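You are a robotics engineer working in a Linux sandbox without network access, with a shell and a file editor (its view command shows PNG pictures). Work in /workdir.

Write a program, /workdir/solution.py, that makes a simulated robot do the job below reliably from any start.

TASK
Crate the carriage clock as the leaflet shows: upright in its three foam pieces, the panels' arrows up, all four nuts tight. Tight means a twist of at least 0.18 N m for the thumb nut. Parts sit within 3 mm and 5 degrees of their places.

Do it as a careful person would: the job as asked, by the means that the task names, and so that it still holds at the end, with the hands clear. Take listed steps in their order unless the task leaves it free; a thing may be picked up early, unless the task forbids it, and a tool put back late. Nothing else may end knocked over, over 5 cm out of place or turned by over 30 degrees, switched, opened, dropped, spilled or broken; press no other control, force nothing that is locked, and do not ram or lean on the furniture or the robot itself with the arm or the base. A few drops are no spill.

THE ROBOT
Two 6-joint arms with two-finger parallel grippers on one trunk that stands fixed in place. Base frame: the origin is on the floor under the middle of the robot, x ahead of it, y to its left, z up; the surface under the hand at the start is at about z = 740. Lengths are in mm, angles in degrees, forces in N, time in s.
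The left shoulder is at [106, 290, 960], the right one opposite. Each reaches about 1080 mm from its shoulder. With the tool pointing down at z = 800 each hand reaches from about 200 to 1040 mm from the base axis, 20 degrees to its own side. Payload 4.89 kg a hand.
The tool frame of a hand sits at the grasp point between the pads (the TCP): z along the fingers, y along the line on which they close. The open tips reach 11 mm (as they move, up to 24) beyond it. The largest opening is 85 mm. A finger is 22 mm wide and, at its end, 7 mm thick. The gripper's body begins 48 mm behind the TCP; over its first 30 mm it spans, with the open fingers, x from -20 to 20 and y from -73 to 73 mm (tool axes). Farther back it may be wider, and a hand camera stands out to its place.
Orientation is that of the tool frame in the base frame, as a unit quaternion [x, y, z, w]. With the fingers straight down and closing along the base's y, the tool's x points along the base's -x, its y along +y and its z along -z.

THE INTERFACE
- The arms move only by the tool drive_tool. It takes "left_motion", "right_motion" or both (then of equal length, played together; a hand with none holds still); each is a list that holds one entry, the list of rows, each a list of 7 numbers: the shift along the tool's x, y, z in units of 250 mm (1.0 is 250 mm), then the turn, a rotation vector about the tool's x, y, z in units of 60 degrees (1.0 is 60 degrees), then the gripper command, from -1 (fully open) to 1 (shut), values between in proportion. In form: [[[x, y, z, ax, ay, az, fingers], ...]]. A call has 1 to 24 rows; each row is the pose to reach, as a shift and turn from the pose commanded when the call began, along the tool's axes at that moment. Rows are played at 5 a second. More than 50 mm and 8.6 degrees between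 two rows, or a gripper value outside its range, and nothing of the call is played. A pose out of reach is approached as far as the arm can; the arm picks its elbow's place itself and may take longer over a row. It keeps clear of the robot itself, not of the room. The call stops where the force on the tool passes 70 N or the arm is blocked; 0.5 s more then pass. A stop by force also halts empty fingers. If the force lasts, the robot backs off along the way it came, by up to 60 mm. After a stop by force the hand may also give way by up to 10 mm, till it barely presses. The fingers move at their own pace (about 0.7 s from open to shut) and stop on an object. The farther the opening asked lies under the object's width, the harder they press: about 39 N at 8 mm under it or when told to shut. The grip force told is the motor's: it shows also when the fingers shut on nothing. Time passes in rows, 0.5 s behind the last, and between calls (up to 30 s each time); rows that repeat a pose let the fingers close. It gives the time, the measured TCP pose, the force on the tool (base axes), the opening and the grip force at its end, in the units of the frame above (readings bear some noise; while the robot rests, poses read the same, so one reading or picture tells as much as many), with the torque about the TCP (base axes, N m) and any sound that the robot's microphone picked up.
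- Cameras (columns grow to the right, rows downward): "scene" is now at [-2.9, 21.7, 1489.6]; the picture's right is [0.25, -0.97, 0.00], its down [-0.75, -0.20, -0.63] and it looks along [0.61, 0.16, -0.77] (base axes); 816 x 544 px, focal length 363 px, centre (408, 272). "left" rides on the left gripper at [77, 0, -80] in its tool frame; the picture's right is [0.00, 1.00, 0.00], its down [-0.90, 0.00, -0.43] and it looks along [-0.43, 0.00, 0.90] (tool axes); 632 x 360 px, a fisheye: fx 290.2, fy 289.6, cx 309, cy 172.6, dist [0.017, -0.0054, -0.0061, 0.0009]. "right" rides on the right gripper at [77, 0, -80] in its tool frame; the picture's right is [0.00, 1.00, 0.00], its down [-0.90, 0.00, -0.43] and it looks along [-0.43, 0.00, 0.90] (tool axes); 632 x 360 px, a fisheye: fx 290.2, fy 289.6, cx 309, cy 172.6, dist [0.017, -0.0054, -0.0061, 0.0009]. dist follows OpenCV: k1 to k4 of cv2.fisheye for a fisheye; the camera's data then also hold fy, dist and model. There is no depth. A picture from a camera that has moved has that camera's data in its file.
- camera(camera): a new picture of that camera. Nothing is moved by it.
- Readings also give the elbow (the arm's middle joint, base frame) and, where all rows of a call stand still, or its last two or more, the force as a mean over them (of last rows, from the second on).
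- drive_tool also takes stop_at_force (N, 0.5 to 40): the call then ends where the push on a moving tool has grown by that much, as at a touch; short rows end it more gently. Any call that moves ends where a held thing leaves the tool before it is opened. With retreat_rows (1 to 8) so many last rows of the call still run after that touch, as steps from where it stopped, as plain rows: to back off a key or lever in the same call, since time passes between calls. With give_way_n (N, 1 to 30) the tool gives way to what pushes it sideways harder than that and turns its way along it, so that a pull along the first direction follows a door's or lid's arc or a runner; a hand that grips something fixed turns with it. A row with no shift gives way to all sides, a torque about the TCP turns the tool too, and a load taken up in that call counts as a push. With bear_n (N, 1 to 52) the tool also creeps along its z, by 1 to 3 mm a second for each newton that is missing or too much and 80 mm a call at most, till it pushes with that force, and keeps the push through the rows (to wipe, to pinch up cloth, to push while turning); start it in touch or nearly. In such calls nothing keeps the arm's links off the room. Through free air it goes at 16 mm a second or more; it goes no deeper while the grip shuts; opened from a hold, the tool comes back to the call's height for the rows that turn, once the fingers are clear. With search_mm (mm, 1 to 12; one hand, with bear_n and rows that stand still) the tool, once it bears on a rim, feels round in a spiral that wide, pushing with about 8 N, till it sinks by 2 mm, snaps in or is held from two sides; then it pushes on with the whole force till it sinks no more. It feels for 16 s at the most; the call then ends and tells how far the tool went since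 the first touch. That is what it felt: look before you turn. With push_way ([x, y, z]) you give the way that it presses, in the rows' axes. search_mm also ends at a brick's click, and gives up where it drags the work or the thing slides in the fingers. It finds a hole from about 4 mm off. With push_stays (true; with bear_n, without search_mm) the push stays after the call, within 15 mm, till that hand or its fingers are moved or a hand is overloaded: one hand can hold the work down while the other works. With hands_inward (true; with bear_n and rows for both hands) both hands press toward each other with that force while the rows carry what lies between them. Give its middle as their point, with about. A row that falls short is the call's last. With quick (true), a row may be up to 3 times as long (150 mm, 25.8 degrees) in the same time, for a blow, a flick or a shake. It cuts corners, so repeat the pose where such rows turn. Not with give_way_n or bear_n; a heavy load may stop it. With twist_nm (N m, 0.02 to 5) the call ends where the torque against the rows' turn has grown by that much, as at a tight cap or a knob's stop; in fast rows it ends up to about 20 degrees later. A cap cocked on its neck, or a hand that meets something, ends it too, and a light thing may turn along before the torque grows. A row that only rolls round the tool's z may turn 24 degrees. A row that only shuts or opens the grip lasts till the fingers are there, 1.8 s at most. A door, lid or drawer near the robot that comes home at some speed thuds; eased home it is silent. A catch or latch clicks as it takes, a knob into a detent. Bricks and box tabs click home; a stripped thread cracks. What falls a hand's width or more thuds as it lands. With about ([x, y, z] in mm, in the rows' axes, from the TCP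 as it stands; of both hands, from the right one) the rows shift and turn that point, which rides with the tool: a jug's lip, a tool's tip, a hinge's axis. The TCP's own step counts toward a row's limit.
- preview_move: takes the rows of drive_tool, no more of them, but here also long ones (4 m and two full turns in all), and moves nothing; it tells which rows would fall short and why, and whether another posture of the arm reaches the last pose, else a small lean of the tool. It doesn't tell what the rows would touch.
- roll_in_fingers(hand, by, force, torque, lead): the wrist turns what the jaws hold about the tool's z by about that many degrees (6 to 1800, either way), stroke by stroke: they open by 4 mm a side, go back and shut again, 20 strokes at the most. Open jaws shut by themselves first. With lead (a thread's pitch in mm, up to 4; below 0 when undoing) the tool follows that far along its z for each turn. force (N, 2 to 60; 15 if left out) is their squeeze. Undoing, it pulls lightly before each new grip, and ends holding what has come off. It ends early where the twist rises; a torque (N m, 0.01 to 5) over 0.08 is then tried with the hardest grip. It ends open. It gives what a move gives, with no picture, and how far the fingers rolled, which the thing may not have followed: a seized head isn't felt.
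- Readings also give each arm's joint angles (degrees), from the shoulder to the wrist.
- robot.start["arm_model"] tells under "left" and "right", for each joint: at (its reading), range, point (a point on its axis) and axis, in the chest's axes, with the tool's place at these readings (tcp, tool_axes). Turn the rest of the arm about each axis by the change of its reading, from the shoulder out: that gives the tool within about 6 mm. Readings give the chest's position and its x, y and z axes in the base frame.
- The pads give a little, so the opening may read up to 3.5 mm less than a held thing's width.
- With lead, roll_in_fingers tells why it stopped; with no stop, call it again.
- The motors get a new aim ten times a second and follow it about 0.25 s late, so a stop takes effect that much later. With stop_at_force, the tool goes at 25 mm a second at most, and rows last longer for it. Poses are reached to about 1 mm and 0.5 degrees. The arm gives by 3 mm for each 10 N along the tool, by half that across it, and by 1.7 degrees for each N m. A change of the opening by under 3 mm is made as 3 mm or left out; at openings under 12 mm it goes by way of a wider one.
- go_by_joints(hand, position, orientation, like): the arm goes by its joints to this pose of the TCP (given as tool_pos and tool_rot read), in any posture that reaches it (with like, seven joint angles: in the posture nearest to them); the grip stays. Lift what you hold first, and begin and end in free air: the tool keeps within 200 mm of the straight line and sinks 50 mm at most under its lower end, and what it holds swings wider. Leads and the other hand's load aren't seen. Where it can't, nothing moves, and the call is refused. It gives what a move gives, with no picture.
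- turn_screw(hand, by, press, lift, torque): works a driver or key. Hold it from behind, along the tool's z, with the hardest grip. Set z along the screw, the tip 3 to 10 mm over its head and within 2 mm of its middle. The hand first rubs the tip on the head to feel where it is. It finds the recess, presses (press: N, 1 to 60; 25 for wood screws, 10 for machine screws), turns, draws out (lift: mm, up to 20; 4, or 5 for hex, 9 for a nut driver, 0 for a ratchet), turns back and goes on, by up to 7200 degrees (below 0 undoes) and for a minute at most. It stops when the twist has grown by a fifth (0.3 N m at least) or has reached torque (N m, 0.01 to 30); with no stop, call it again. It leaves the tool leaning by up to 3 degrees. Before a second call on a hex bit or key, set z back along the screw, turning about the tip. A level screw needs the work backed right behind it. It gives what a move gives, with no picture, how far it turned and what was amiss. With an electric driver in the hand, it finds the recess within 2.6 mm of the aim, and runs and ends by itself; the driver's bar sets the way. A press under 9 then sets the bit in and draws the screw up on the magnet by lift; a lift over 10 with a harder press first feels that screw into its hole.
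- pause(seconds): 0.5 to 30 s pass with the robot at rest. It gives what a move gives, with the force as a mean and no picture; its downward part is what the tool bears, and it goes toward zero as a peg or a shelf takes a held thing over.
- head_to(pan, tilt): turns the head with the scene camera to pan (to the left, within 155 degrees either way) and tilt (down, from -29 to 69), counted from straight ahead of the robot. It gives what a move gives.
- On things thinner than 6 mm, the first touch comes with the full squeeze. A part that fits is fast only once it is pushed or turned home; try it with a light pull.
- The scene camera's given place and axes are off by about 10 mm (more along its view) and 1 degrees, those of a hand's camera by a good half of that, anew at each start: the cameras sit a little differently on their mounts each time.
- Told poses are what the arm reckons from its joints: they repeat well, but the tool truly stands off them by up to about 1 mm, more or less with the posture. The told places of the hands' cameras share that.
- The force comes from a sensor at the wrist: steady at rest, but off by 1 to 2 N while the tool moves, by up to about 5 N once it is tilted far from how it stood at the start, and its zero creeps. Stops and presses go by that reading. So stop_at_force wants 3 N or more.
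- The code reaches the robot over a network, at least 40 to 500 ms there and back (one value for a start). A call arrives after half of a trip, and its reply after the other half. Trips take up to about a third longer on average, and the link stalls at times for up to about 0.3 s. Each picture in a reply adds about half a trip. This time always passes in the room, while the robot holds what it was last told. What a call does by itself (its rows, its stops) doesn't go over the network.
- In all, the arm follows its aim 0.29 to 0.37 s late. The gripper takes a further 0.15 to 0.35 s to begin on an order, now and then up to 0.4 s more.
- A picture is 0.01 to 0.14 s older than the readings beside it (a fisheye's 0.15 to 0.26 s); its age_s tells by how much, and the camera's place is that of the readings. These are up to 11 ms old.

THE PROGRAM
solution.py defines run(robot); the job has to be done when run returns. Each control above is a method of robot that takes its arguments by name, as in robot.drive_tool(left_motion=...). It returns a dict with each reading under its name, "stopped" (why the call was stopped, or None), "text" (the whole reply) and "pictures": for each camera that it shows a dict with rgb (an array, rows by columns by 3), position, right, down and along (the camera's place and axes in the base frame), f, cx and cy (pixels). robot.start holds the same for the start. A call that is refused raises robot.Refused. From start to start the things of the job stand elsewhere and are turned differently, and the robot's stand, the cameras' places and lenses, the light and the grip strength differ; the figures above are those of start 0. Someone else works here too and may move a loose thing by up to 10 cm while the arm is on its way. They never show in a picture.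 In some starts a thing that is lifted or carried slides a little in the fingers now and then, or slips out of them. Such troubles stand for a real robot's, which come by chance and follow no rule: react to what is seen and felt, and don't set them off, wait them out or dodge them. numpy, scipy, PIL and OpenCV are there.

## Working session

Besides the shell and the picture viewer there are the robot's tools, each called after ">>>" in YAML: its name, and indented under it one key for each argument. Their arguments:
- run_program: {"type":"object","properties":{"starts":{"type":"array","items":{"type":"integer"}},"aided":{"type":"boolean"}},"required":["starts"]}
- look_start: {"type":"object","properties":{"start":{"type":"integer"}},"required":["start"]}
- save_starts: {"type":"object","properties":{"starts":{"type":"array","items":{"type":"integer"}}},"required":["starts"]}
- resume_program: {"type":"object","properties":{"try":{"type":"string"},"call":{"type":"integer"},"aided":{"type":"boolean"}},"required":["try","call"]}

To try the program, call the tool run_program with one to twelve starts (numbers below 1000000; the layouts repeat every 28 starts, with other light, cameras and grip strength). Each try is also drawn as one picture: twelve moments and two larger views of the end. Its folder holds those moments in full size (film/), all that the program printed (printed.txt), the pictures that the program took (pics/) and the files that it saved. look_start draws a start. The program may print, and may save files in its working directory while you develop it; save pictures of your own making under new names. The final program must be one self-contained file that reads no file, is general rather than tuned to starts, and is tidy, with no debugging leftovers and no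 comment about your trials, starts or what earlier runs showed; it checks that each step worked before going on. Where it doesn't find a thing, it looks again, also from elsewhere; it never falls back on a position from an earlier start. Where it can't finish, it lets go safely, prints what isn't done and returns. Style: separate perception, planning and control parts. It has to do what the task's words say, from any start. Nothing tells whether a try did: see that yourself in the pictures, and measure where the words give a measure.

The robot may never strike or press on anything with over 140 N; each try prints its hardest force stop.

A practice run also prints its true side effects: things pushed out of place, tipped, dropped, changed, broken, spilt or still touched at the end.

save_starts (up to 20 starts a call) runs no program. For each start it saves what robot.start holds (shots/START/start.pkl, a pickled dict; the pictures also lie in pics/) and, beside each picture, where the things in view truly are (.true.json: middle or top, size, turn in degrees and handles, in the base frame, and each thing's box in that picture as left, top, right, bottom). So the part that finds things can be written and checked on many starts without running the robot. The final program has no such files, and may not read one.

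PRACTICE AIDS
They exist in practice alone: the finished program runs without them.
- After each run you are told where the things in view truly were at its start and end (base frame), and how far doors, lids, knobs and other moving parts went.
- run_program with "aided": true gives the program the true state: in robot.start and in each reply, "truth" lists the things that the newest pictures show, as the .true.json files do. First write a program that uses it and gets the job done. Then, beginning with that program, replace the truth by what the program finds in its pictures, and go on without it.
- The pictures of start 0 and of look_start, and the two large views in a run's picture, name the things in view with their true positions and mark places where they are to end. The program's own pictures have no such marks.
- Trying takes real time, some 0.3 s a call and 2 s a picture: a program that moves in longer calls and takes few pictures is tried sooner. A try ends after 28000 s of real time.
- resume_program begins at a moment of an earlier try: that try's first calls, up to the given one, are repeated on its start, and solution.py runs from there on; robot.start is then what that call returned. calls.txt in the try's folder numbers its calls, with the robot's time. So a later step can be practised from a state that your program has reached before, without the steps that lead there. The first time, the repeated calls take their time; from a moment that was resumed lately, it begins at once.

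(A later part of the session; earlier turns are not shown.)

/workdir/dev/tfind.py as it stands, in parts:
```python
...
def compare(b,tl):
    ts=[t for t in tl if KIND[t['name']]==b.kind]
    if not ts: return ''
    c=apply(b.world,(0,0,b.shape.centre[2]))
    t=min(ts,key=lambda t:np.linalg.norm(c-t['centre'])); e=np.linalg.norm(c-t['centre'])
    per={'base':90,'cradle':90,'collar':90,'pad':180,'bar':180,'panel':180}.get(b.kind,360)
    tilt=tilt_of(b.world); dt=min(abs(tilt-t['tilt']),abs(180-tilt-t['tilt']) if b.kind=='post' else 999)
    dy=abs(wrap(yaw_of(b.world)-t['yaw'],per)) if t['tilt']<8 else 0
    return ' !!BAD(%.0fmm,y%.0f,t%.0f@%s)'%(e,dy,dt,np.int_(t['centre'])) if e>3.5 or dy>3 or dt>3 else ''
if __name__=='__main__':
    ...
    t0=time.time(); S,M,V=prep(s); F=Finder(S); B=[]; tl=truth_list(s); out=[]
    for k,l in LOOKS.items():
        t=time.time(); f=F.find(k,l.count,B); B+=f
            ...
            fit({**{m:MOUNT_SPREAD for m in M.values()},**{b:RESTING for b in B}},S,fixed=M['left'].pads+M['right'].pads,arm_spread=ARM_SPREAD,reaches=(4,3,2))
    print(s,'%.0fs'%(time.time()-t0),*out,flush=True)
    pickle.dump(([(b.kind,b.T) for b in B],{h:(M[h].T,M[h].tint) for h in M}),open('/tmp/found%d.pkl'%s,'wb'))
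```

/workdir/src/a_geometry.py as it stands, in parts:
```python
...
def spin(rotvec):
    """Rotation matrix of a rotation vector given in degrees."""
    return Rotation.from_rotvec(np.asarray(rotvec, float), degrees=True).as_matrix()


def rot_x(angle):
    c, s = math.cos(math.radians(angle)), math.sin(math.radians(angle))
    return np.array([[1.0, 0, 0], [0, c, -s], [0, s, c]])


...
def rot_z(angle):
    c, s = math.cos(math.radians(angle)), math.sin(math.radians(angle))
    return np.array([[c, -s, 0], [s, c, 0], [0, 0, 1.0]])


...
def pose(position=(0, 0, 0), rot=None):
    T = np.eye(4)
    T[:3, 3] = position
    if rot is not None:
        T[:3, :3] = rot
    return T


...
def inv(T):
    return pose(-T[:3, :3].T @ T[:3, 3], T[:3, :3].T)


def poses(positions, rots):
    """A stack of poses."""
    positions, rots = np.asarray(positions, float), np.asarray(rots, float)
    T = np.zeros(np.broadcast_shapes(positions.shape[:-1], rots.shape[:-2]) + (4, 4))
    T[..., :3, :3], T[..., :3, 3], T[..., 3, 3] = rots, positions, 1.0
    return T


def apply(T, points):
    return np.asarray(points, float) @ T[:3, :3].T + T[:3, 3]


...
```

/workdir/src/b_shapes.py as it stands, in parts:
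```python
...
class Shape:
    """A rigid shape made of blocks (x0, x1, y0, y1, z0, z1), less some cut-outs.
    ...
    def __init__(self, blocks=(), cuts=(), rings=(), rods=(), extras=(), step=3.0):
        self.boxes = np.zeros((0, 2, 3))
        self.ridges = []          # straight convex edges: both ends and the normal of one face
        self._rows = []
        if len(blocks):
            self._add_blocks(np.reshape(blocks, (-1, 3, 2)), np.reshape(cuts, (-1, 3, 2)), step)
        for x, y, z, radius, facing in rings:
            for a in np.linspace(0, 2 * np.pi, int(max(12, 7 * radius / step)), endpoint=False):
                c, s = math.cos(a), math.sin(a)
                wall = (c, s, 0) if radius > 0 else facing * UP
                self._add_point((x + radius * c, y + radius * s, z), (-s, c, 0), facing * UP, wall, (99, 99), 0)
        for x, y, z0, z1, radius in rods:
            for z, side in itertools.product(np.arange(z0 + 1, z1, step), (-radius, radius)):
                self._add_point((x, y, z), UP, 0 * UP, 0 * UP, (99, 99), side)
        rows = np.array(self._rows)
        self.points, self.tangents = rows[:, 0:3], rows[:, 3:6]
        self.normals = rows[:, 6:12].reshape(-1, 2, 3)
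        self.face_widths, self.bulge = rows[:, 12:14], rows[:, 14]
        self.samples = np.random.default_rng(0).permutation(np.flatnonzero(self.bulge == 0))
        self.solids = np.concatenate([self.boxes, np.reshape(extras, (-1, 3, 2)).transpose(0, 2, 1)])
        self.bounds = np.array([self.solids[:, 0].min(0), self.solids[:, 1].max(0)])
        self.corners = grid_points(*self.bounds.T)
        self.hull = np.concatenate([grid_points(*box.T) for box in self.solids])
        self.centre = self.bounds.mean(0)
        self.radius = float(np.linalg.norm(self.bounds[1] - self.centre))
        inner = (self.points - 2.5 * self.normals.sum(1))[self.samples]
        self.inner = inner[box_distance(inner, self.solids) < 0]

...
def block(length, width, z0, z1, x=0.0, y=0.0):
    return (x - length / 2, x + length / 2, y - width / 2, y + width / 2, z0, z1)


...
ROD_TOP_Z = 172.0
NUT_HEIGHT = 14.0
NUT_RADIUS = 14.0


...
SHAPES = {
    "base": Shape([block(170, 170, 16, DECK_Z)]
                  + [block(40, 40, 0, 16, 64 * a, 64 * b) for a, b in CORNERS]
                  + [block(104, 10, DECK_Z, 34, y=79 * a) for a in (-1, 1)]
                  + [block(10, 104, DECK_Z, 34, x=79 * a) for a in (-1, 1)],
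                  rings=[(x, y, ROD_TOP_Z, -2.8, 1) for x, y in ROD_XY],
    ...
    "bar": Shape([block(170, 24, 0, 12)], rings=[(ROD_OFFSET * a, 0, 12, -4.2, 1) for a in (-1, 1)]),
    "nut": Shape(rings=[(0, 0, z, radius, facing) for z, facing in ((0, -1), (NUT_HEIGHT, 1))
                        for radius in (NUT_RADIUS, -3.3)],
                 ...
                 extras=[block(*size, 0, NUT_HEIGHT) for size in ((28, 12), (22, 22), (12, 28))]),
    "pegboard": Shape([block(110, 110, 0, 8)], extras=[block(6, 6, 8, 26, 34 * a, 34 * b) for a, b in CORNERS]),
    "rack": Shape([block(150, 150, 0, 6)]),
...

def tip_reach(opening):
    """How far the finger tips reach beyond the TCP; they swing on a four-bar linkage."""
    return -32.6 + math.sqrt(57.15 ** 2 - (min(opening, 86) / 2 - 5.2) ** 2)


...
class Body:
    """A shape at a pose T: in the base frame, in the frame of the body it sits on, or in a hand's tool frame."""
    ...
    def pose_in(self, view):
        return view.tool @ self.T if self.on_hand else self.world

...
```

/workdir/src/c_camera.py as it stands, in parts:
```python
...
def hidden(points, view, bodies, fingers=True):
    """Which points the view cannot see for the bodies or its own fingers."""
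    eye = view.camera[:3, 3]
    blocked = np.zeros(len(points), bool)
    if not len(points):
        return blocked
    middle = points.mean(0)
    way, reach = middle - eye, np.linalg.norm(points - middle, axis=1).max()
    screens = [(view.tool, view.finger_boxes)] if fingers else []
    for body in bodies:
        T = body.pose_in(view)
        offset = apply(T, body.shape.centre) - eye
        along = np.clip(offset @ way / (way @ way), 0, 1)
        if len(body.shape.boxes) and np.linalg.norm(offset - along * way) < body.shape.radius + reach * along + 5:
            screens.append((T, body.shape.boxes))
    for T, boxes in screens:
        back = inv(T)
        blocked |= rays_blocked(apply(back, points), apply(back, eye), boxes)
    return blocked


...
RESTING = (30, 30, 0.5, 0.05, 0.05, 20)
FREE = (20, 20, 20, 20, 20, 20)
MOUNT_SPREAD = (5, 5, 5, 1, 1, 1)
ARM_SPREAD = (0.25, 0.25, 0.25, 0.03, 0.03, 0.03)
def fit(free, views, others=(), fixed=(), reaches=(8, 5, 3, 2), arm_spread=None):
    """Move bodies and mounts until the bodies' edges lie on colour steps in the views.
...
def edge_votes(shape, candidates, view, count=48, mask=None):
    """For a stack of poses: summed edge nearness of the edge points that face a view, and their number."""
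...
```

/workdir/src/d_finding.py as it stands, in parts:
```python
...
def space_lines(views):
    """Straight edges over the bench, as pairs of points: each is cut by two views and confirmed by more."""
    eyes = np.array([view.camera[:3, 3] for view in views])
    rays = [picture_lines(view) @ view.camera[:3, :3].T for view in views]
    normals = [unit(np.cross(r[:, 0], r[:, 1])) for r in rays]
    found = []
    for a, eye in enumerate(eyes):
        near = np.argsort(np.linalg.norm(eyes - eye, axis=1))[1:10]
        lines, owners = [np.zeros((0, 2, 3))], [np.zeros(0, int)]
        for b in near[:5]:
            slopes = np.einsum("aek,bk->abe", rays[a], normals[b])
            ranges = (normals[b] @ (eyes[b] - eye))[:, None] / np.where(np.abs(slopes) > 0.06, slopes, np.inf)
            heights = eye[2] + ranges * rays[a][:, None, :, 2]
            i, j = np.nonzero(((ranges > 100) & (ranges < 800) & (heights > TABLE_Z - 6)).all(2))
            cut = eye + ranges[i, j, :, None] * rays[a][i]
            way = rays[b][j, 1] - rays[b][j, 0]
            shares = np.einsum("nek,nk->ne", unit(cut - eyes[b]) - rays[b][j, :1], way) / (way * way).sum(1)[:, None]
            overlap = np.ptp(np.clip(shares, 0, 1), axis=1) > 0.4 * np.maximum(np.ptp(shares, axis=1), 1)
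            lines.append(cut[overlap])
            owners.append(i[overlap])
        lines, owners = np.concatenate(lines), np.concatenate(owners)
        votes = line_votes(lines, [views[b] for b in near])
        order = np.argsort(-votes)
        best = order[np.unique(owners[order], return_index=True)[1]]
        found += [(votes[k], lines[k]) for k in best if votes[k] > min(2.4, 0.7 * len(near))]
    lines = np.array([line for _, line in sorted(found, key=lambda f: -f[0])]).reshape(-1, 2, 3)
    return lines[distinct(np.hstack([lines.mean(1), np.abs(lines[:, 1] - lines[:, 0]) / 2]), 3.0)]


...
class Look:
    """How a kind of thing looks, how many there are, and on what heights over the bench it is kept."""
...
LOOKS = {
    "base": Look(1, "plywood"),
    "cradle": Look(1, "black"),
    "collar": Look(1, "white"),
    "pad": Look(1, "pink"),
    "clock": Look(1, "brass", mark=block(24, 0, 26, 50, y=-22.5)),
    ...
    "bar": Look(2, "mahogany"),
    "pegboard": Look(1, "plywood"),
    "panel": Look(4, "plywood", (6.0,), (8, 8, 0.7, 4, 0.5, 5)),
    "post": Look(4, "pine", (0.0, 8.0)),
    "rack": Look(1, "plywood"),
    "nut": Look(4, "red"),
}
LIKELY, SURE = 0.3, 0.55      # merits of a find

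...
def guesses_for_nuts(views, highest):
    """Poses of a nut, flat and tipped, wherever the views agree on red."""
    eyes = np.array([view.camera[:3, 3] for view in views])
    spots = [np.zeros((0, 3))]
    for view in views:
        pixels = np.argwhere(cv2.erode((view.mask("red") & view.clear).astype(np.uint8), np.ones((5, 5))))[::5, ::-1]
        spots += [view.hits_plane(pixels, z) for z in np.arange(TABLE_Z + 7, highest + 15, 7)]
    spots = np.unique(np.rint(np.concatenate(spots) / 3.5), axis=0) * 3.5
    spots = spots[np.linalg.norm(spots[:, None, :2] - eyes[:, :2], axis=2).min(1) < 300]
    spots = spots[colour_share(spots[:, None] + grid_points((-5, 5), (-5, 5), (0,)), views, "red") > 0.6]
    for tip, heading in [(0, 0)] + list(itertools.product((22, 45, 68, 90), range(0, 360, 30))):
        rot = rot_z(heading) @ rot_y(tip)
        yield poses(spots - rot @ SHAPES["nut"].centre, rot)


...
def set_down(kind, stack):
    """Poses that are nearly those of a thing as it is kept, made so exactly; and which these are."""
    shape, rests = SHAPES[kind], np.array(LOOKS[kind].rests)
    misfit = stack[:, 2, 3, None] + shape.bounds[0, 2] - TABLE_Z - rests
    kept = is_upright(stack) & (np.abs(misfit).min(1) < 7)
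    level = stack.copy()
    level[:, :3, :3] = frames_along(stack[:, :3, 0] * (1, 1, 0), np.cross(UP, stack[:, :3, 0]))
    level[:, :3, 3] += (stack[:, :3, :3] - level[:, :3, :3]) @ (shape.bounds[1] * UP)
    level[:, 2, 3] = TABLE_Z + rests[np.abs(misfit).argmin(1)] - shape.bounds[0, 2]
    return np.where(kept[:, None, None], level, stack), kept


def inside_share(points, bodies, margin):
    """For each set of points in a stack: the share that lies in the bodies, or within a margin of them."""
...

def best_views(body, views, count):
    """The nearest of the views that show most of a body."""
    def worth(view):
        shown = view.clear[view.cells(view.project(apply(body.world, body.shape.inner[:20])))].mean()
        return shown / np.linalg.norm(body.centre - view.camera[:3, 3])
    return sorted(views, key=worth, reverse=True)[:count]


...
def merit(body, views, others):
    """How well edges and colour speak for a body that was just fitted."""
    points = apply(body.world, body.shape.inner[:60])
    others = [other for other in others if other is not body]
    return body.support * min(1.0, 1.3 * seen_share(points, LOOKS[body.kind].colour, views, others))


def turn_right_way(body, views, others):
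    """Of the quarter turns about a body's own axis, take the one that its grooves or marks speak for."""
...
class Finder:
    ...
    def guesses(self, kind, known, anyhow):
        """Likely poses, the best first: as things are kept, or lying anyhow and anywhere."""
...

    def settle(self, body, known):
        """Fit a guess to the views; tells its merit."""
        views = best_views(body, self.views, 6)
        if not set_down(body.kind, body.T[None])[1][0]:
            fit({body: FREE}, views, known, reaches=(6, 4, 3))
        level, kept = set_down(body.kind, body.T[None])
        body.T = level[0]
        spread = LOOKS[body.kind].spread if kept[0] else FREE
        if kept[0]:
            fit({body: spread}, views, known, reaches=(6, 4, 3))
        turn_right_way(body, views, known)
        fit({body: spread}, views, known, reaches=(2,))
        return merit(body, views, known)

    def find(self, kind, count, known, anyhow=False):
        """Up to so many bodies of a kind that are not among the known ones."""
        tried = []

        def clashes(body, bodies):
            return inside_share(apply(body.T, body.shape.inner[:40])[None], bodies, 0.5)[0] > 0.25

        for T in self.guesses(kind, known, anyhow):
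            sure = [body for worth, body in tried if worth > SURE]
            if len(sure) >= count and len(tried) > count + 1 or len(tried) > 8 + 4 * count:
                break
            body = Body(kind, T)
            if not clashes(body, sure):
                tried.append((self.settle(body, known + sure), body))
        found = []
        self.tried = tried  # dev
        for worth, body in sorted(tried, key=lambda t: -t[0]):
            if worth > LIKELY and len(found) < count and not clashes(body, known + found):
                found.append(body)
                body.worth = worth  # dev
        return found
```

View /tmp/a.png

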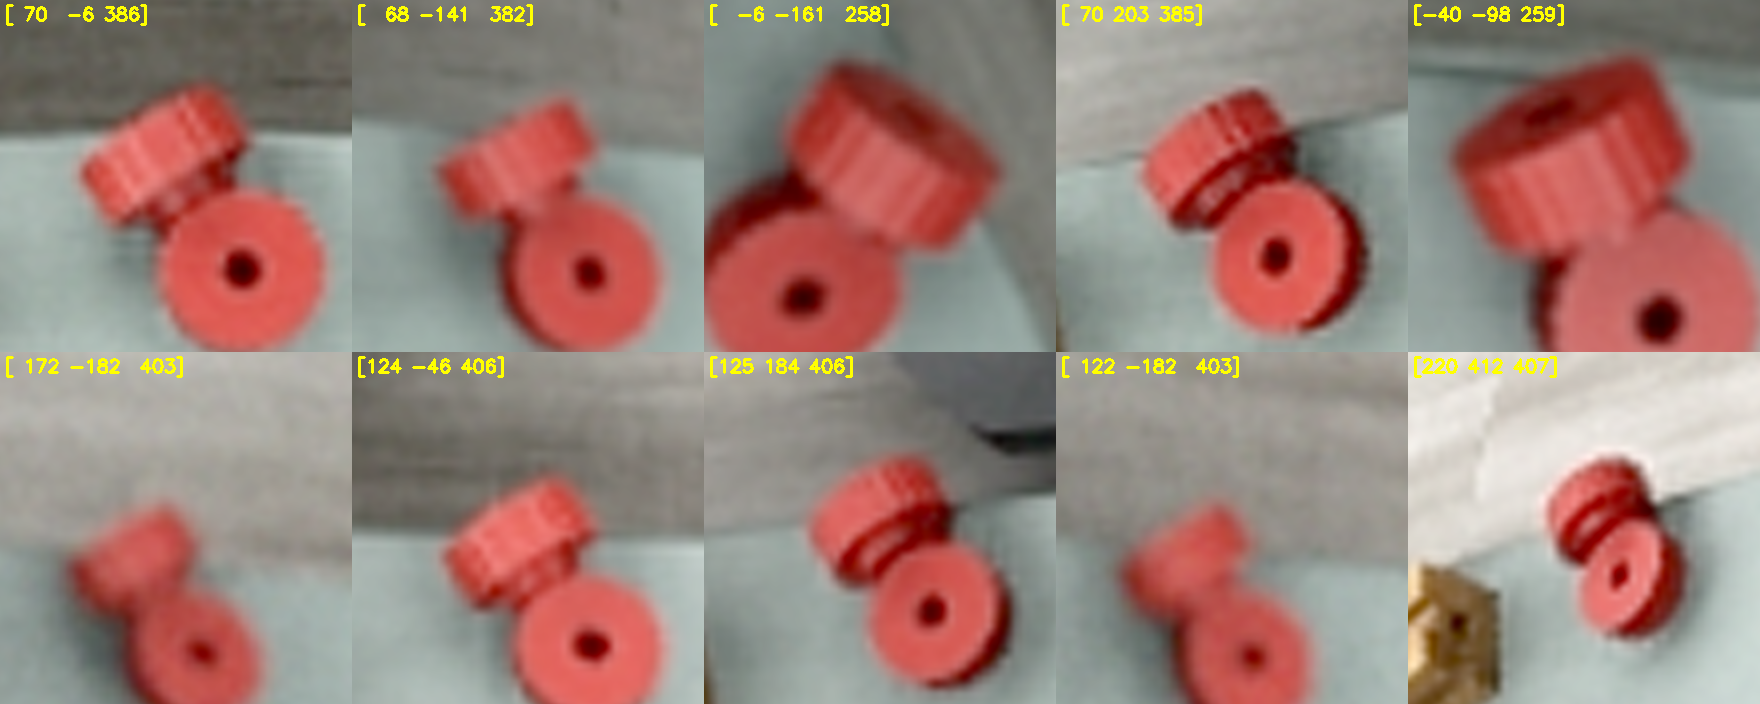

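```bash
cd /workdir && python3 - <<'E'
p='src/b_shapes.py'; s=open(p).read()
a=s.index('    "nut": Shape('); b=s.index('    "pegboard"')
s=s[:a]+'''    "nut": Shape(rings=[(0, 0, NUT_HEIGHT, 13.6, 1), (0, 0, NUT_HEIGHT, -3.0, 1), (0, 0, 5, 13.6, -1),
                        (0, 0, 0, 8.5, -1), (0, 0, 0, -3.0, -1)],
                 rods=[(0, 0, 6, NUT_HEIGHT, 13.6), (0, 0, 0, 4, 8.5)],
                 extras=[block(*size, 5, NUT_HEIGHT) for size in ((26, 7), (23, 13), (13, 23), (7, 26))]
                 + [block(12, 12, 0, 5)], step=2.5),
'''+s[b:]
s=s.replace("NUT_HEIGHT = 14.0\nNUT_RADIUS = 14.0\n","NUT_HEIGHT = 16.0\n")
s=s.replace('''        self.bounds = np.array([self.solids[:, 0]''','''        self.screens = self.boxes if len(blocks) else self.solids
        self.bounds = np.array([self.solids[:, 0]''')
s=s.replace('''def tip_reach(opening):''','''END_OVER_END = pose(rot=rot_z(90) @ rot_x(180))     # leaves a post looking the same


def tip_reach(opening):''').replace("}\n\n\nEND_OVER_END","}\nEND_OVER_END")
open(p,'w').write(s)
p='src/c_camera.py'; s=open(p).read()
s=s.replace("if len(body.shape.boxes) and np.linalg.norm(offset - along * way)","if np.linalg.norm(offset - along * way)")
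s=s.replace("screens.append((T, body.shape.boxes))","screens.append((T, body.shape.screens))")
open(p,'w').write(s)
p='src/d_finding.py'; s=open(p).read()
s=s.replace("overlap = np.ptp(np.clip(shares, 0, 1), axis=1) > 0.4","overlap = np.diff(np.clip(shares, 0, 1))[:, 0] > 0.4")
s=s.replace("itertools.product((22, 45, 68, 90), range(0, 360, 30))","itertools.product(range(25, 180, 22), range(0, 360, 30))")
s=s.replace('''    shape, rests = SHAPES[kind], np.array(LOOKS[kind].rests)
''','''    shape, rests = SHAPES[kind], np.array(LOOKS[kind].rests)
    if kind == "post":
        stack = np.where(stack[:, 2:3, 2:3] < 0, stack @ END_OVER_END, stack)
''')
s=s.replace("(np.abs(misfit).min(1) < 7)","(np.abs(misfit).min(1) < 9)")
s=s.replace('''def best_views(''','''def climb(body, views, spread, rounds=(1.0, 0.6, 0.3), count=300):
    """Move a body to the pose with the most edge votes among random ones around it, ever nearer."""
    random = np.random.default_rng(1)
    pivot = pose(body.shape.centre)
    for scale in rounds:
        twists = random.normal(size=(count, 6)) * spread * scale * (np.arange(count) > 0)[:, None]
        moves = pivot @ poses(twists[:, :3], spin(twists[:, 3:])) @ inv(pivot)
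        votes = sum(edge_votes(body.shape, body.pose_in(view) @ moves, view, 90)[0] for view in views)
        body.T = body.T @ moves[votes.argmax()]


def best_views(''')
a=s.index("    def settle(self"); 
s=s[:a]+'''    def settle(self, body, known):
        """Fit a guess to the views; tells its merit."""
        views = best_views(body, self.views, 6)
        for reaches in ((5, 3), (3, 2)):
            level, kept = set_down(body.kind, body.T[None])
            body.T = level[0]
            spread = LOOKS[body.kind].spread if kept[0] else FREE
            if reaches[0] > 3:
                climb(body, views, np.minimum(spread, (4, 4, 4, 3, 3, 3)))
            else:
                turn_right_way(body, views, known)
            fit({body: spread}, views, known, reaches=reaches)
        return merit(body, views, known)

    def find(self, kind, count, known, least, anyhow=False):
        """Up to so many bodies of a kind that are not among the known ones and have some merit."""
        tried = []

        def clashes(body, bodies):
            return inside_share(apply(body.T, body.shape.inner[:40])[None], bodies, 0.5)[0] > 0.25

        for T in self.guesses(kind, known, anyhow):
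            sure = [body for worth, body in tried if worth > SURE]
            if len(sure) >= count and len(tried) > count + 1 or len(tried) > 8 + 3 * count:
                break
            body = Body(kind, T)
            if not clashes(body, sure):
                tried.append((self.settle(body, known + sure), body))
        found = []
        self.tried = tried  # dev
        for worth, body in sorted(tried, key=lambda t: -t[0]):
            if worth > least and len(found) < count and not clashes(body, known + found):
                found.append(body)
                body.worth = worth  # dev
        return found

    def add_missing(self, bodies, kinds, least, anyhow=False):
        """Add to a list of bodies what it lacks of some kinds."""
        for kind in kinds:
            lacking = LOOKS[kind].count - sum(body.kind == kind for body in bodies)
            if lacking > 0:
                bodies += self.find(kind, lacking, bodies, least, anyhow)
'''
s=s.replace("LIKELY, SURE = 0.3, 0.55 ","LIKELY, SURE = 0.45, 0.58 ")
s=s.replace('''    "pegboard": Look(1, "plywood"),
    "panel": Look(4, "plywood", (6.0,), (8, 8, 0.7, 4, 0.5, 5)),
    "post": Look(4, "pine", (0.0, 8.0)),
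    "rack": Look(1, "plywood"),
''','''    "post": Look(4, "pine", (0.0, 8.0)),
    "panel": Look(4, "plywood", (6.0,), (8, 8, 0.7, 4, 0.5, 5)),
    "rack": Look(1, "plywood"),
    "pegboard": Look(1, "plywood"),
''')
open(p,'w').write(s)
p='dev/tfind.py'; s=open(p).read()
a=s.index("    for k,l in LOOKS.items():"); b=s.index("    print(s,'%.0fs")
s=s[:a]+'''    F.add_missing(B,list(LOOKS)[:7],SURE)
    fit({**{m:MOUNT_SPREAD for m in M.values()},**{b:RESTING for b in B}},S,fixed=M['left'].pads+M['right'].pads,arm_spread=ARM_SPREAD,reaches=(4,3,2))
    F.add_missing(B,LOOKS,SURE); F.add_missing(B,LOOKS,LIKELY)
    for k,l in LOOKS.items():
        f=[b for b in B if b.kind==k]; o=['%.2f%s'%(b.worth,compare(b,tl)) for b in f if b.worth<SURE or compare(b,tl)]
        if o or len(f)<l.count: out.append('%s[%s]%s'%(k,' '.join(o),'' if len(f)==l.count else ' !!MISSING %d'%(l.count-len(f))))
'''+s[b:]
s=s.replace("e>3.5 or","e>4.5 or")
open(p,'w').write(s)
E
(dev/py dev/tfind.py $(seq 0 13) > /tmp/f1.txt 2>&1 &  dev/py dev/tfind.py $(seq 14 27) > /tmp/f2.txt 2>&1; wait); cat /tmp/f1.txt /tmp/f2.txt | sed 's/0\.\([0-9][0-9]\)/\1/g'
```

```text
0 31s panel[63 !!BAD(3mm,y0,t3@[ 505 -238  800])] rack[] !!MISSING 1 nut[] !!MISSING 1
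1 28s
2 39s pad[] !!MISSING 1 clock[55] bar[61 !!BAD(44mm,y0,t0@[ 580 -140  746])] panel[46 !!BAD(17mm,y17,t0@[ 433 -336  800])]
3 27s panel[64 !!BAD(4mm,y0,t4@[ 554 -246  800])]
4 32s clock[56]
5 29s
6 24s
7 27s
8 32s pad[53] panel[] !!MISSING 1
9 25s
10 32s panel[] !!MISSING 1
11 21s
12 22s
13 23s
14 33s panel[62 !!BAD(6mm,y0,t3@[ 628 -322  800])] nut[] !!MISSING 1
15 26s
16 34s top[49] nut[] !!MISSING 1
17 25s
18 33s post[] !!MISSING 1
19 24s
20 25s
21 29s panel[] !!MISSING 1
22 32s panel[] !!MISSING 2
23 31s post[] !!MISSING 2
24 29s clock[] !!MISSING 1 nut[] !!MISSING 1
25 24s
26 23s nut[] !!MISSING 1
27 24s panel[] !!MISSING 2
```

```bash
cd /workdir; ls -la . src dev; wc -l src/*.py dev/*.py
```

```text
.:
total 76
drwxr-xr-x  8 agent agent  4096 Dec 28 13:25 .
drwxr-xr-x 22 root  root   4096 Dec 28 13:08 ..
drwxr-xr-x  2 agent agent  4096 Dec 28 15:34 dev
drwxr-xr-x  2 agent agent  4096 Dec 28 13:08 pics
drwxr-xr-x 46 agent agent  4096 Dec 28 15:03 runs
drwxr-xr-x 30 agent agent  4096 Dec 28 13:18 shots
-rw-r--r--  1 agent agent 37863 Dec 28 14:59 solution.py
drwxr-xr-x  2 agent agent  4096 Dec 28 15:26 src
drwxr-xr-x  3 agent agent  4096 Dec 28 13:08 start0

dev:
total 72
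drwxr-xr-x 2 agent agent 4096 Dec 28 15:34 .
drwxr-xr-x 8 agent agent 4096 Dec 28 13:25 ..
-rw-r--r-- 1 agent agent  666 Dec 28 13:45 build.py
-rw-r--r-- 1 agent agent 1380 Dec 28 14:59 collect.py
-rw-r--r-- 1 agent agent 4974 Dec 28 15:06 dv.py
-rw-r--r-- 1 agent agent 2103 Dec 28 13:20 ex.py
-rw-r--r-- 1 agent agent 7608 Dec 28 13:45 exp1.py
-rw-r--r-- 1 agent agent 7032 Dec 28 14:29 exp2.py
-rw-r--r-- 1 agent agent 1848 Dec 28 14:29 head.py
-rw-r--r-- 1 agent agent 1085 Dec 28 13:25 meas.py
-rw-r--r-- 1 agent agent  600 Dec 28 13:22 mont.py
-rwxr-xr-x 1 agent agent  117 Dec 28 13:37 py
-rw-r--r-- 1 agent agent  889 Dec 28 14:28 show.py
-rw-r--r-- 1 agent agent 1698 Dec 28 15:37 tfind.py
-rw-r--r-- 1 agent agent  605 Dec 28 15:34 vfind.py

src:
total 76
drwxr-xr-x 2 agent agent  4096 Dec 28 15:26 .
drwxr-xr-x 8 agent agent  4096 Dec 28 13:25 ..
-rw-r--r-- 1 agent agent  4293 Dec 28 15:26 a_geometry.py
-rw-r--r-- 1 agent agent 11082 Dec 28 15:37 b_shapes.py
-rw-r--r-- 1 agent agent 18298 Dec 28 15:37 c_camera.py
-rw-r--r-- 1 agent agent 15527 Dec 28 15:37 d_finding.py
-rw-r--r-- 1 agent agent  2792 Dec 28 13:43 e_reach.py
-rw-r--r-- 1 agent agent   664 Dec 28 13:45 g_routes.py
-rw-r--r-- 1 agent agent  3431 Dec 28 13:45 h_control.py
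  145 src/a_geometry.py
  232 src/b_shapes.py
  382 src/c_camera.py
  323 src/d_finding.py
   56 src/e_reach.py
   13 src/g_routes.py
   92 src/h_control.py
   13 dev/build.py
   27 dev/collect.py
   84 dev/dv.py
   39 dev/ex.py
  121 dev/exp1.py
  105 dev/exp2.py
   25 dev/head.py
   21 dev/meas.py
   10 dev/mont.py
   16 dev/show.py
   27 dev/tfind.py
   12 dev/vfind.py
 1743 total
```

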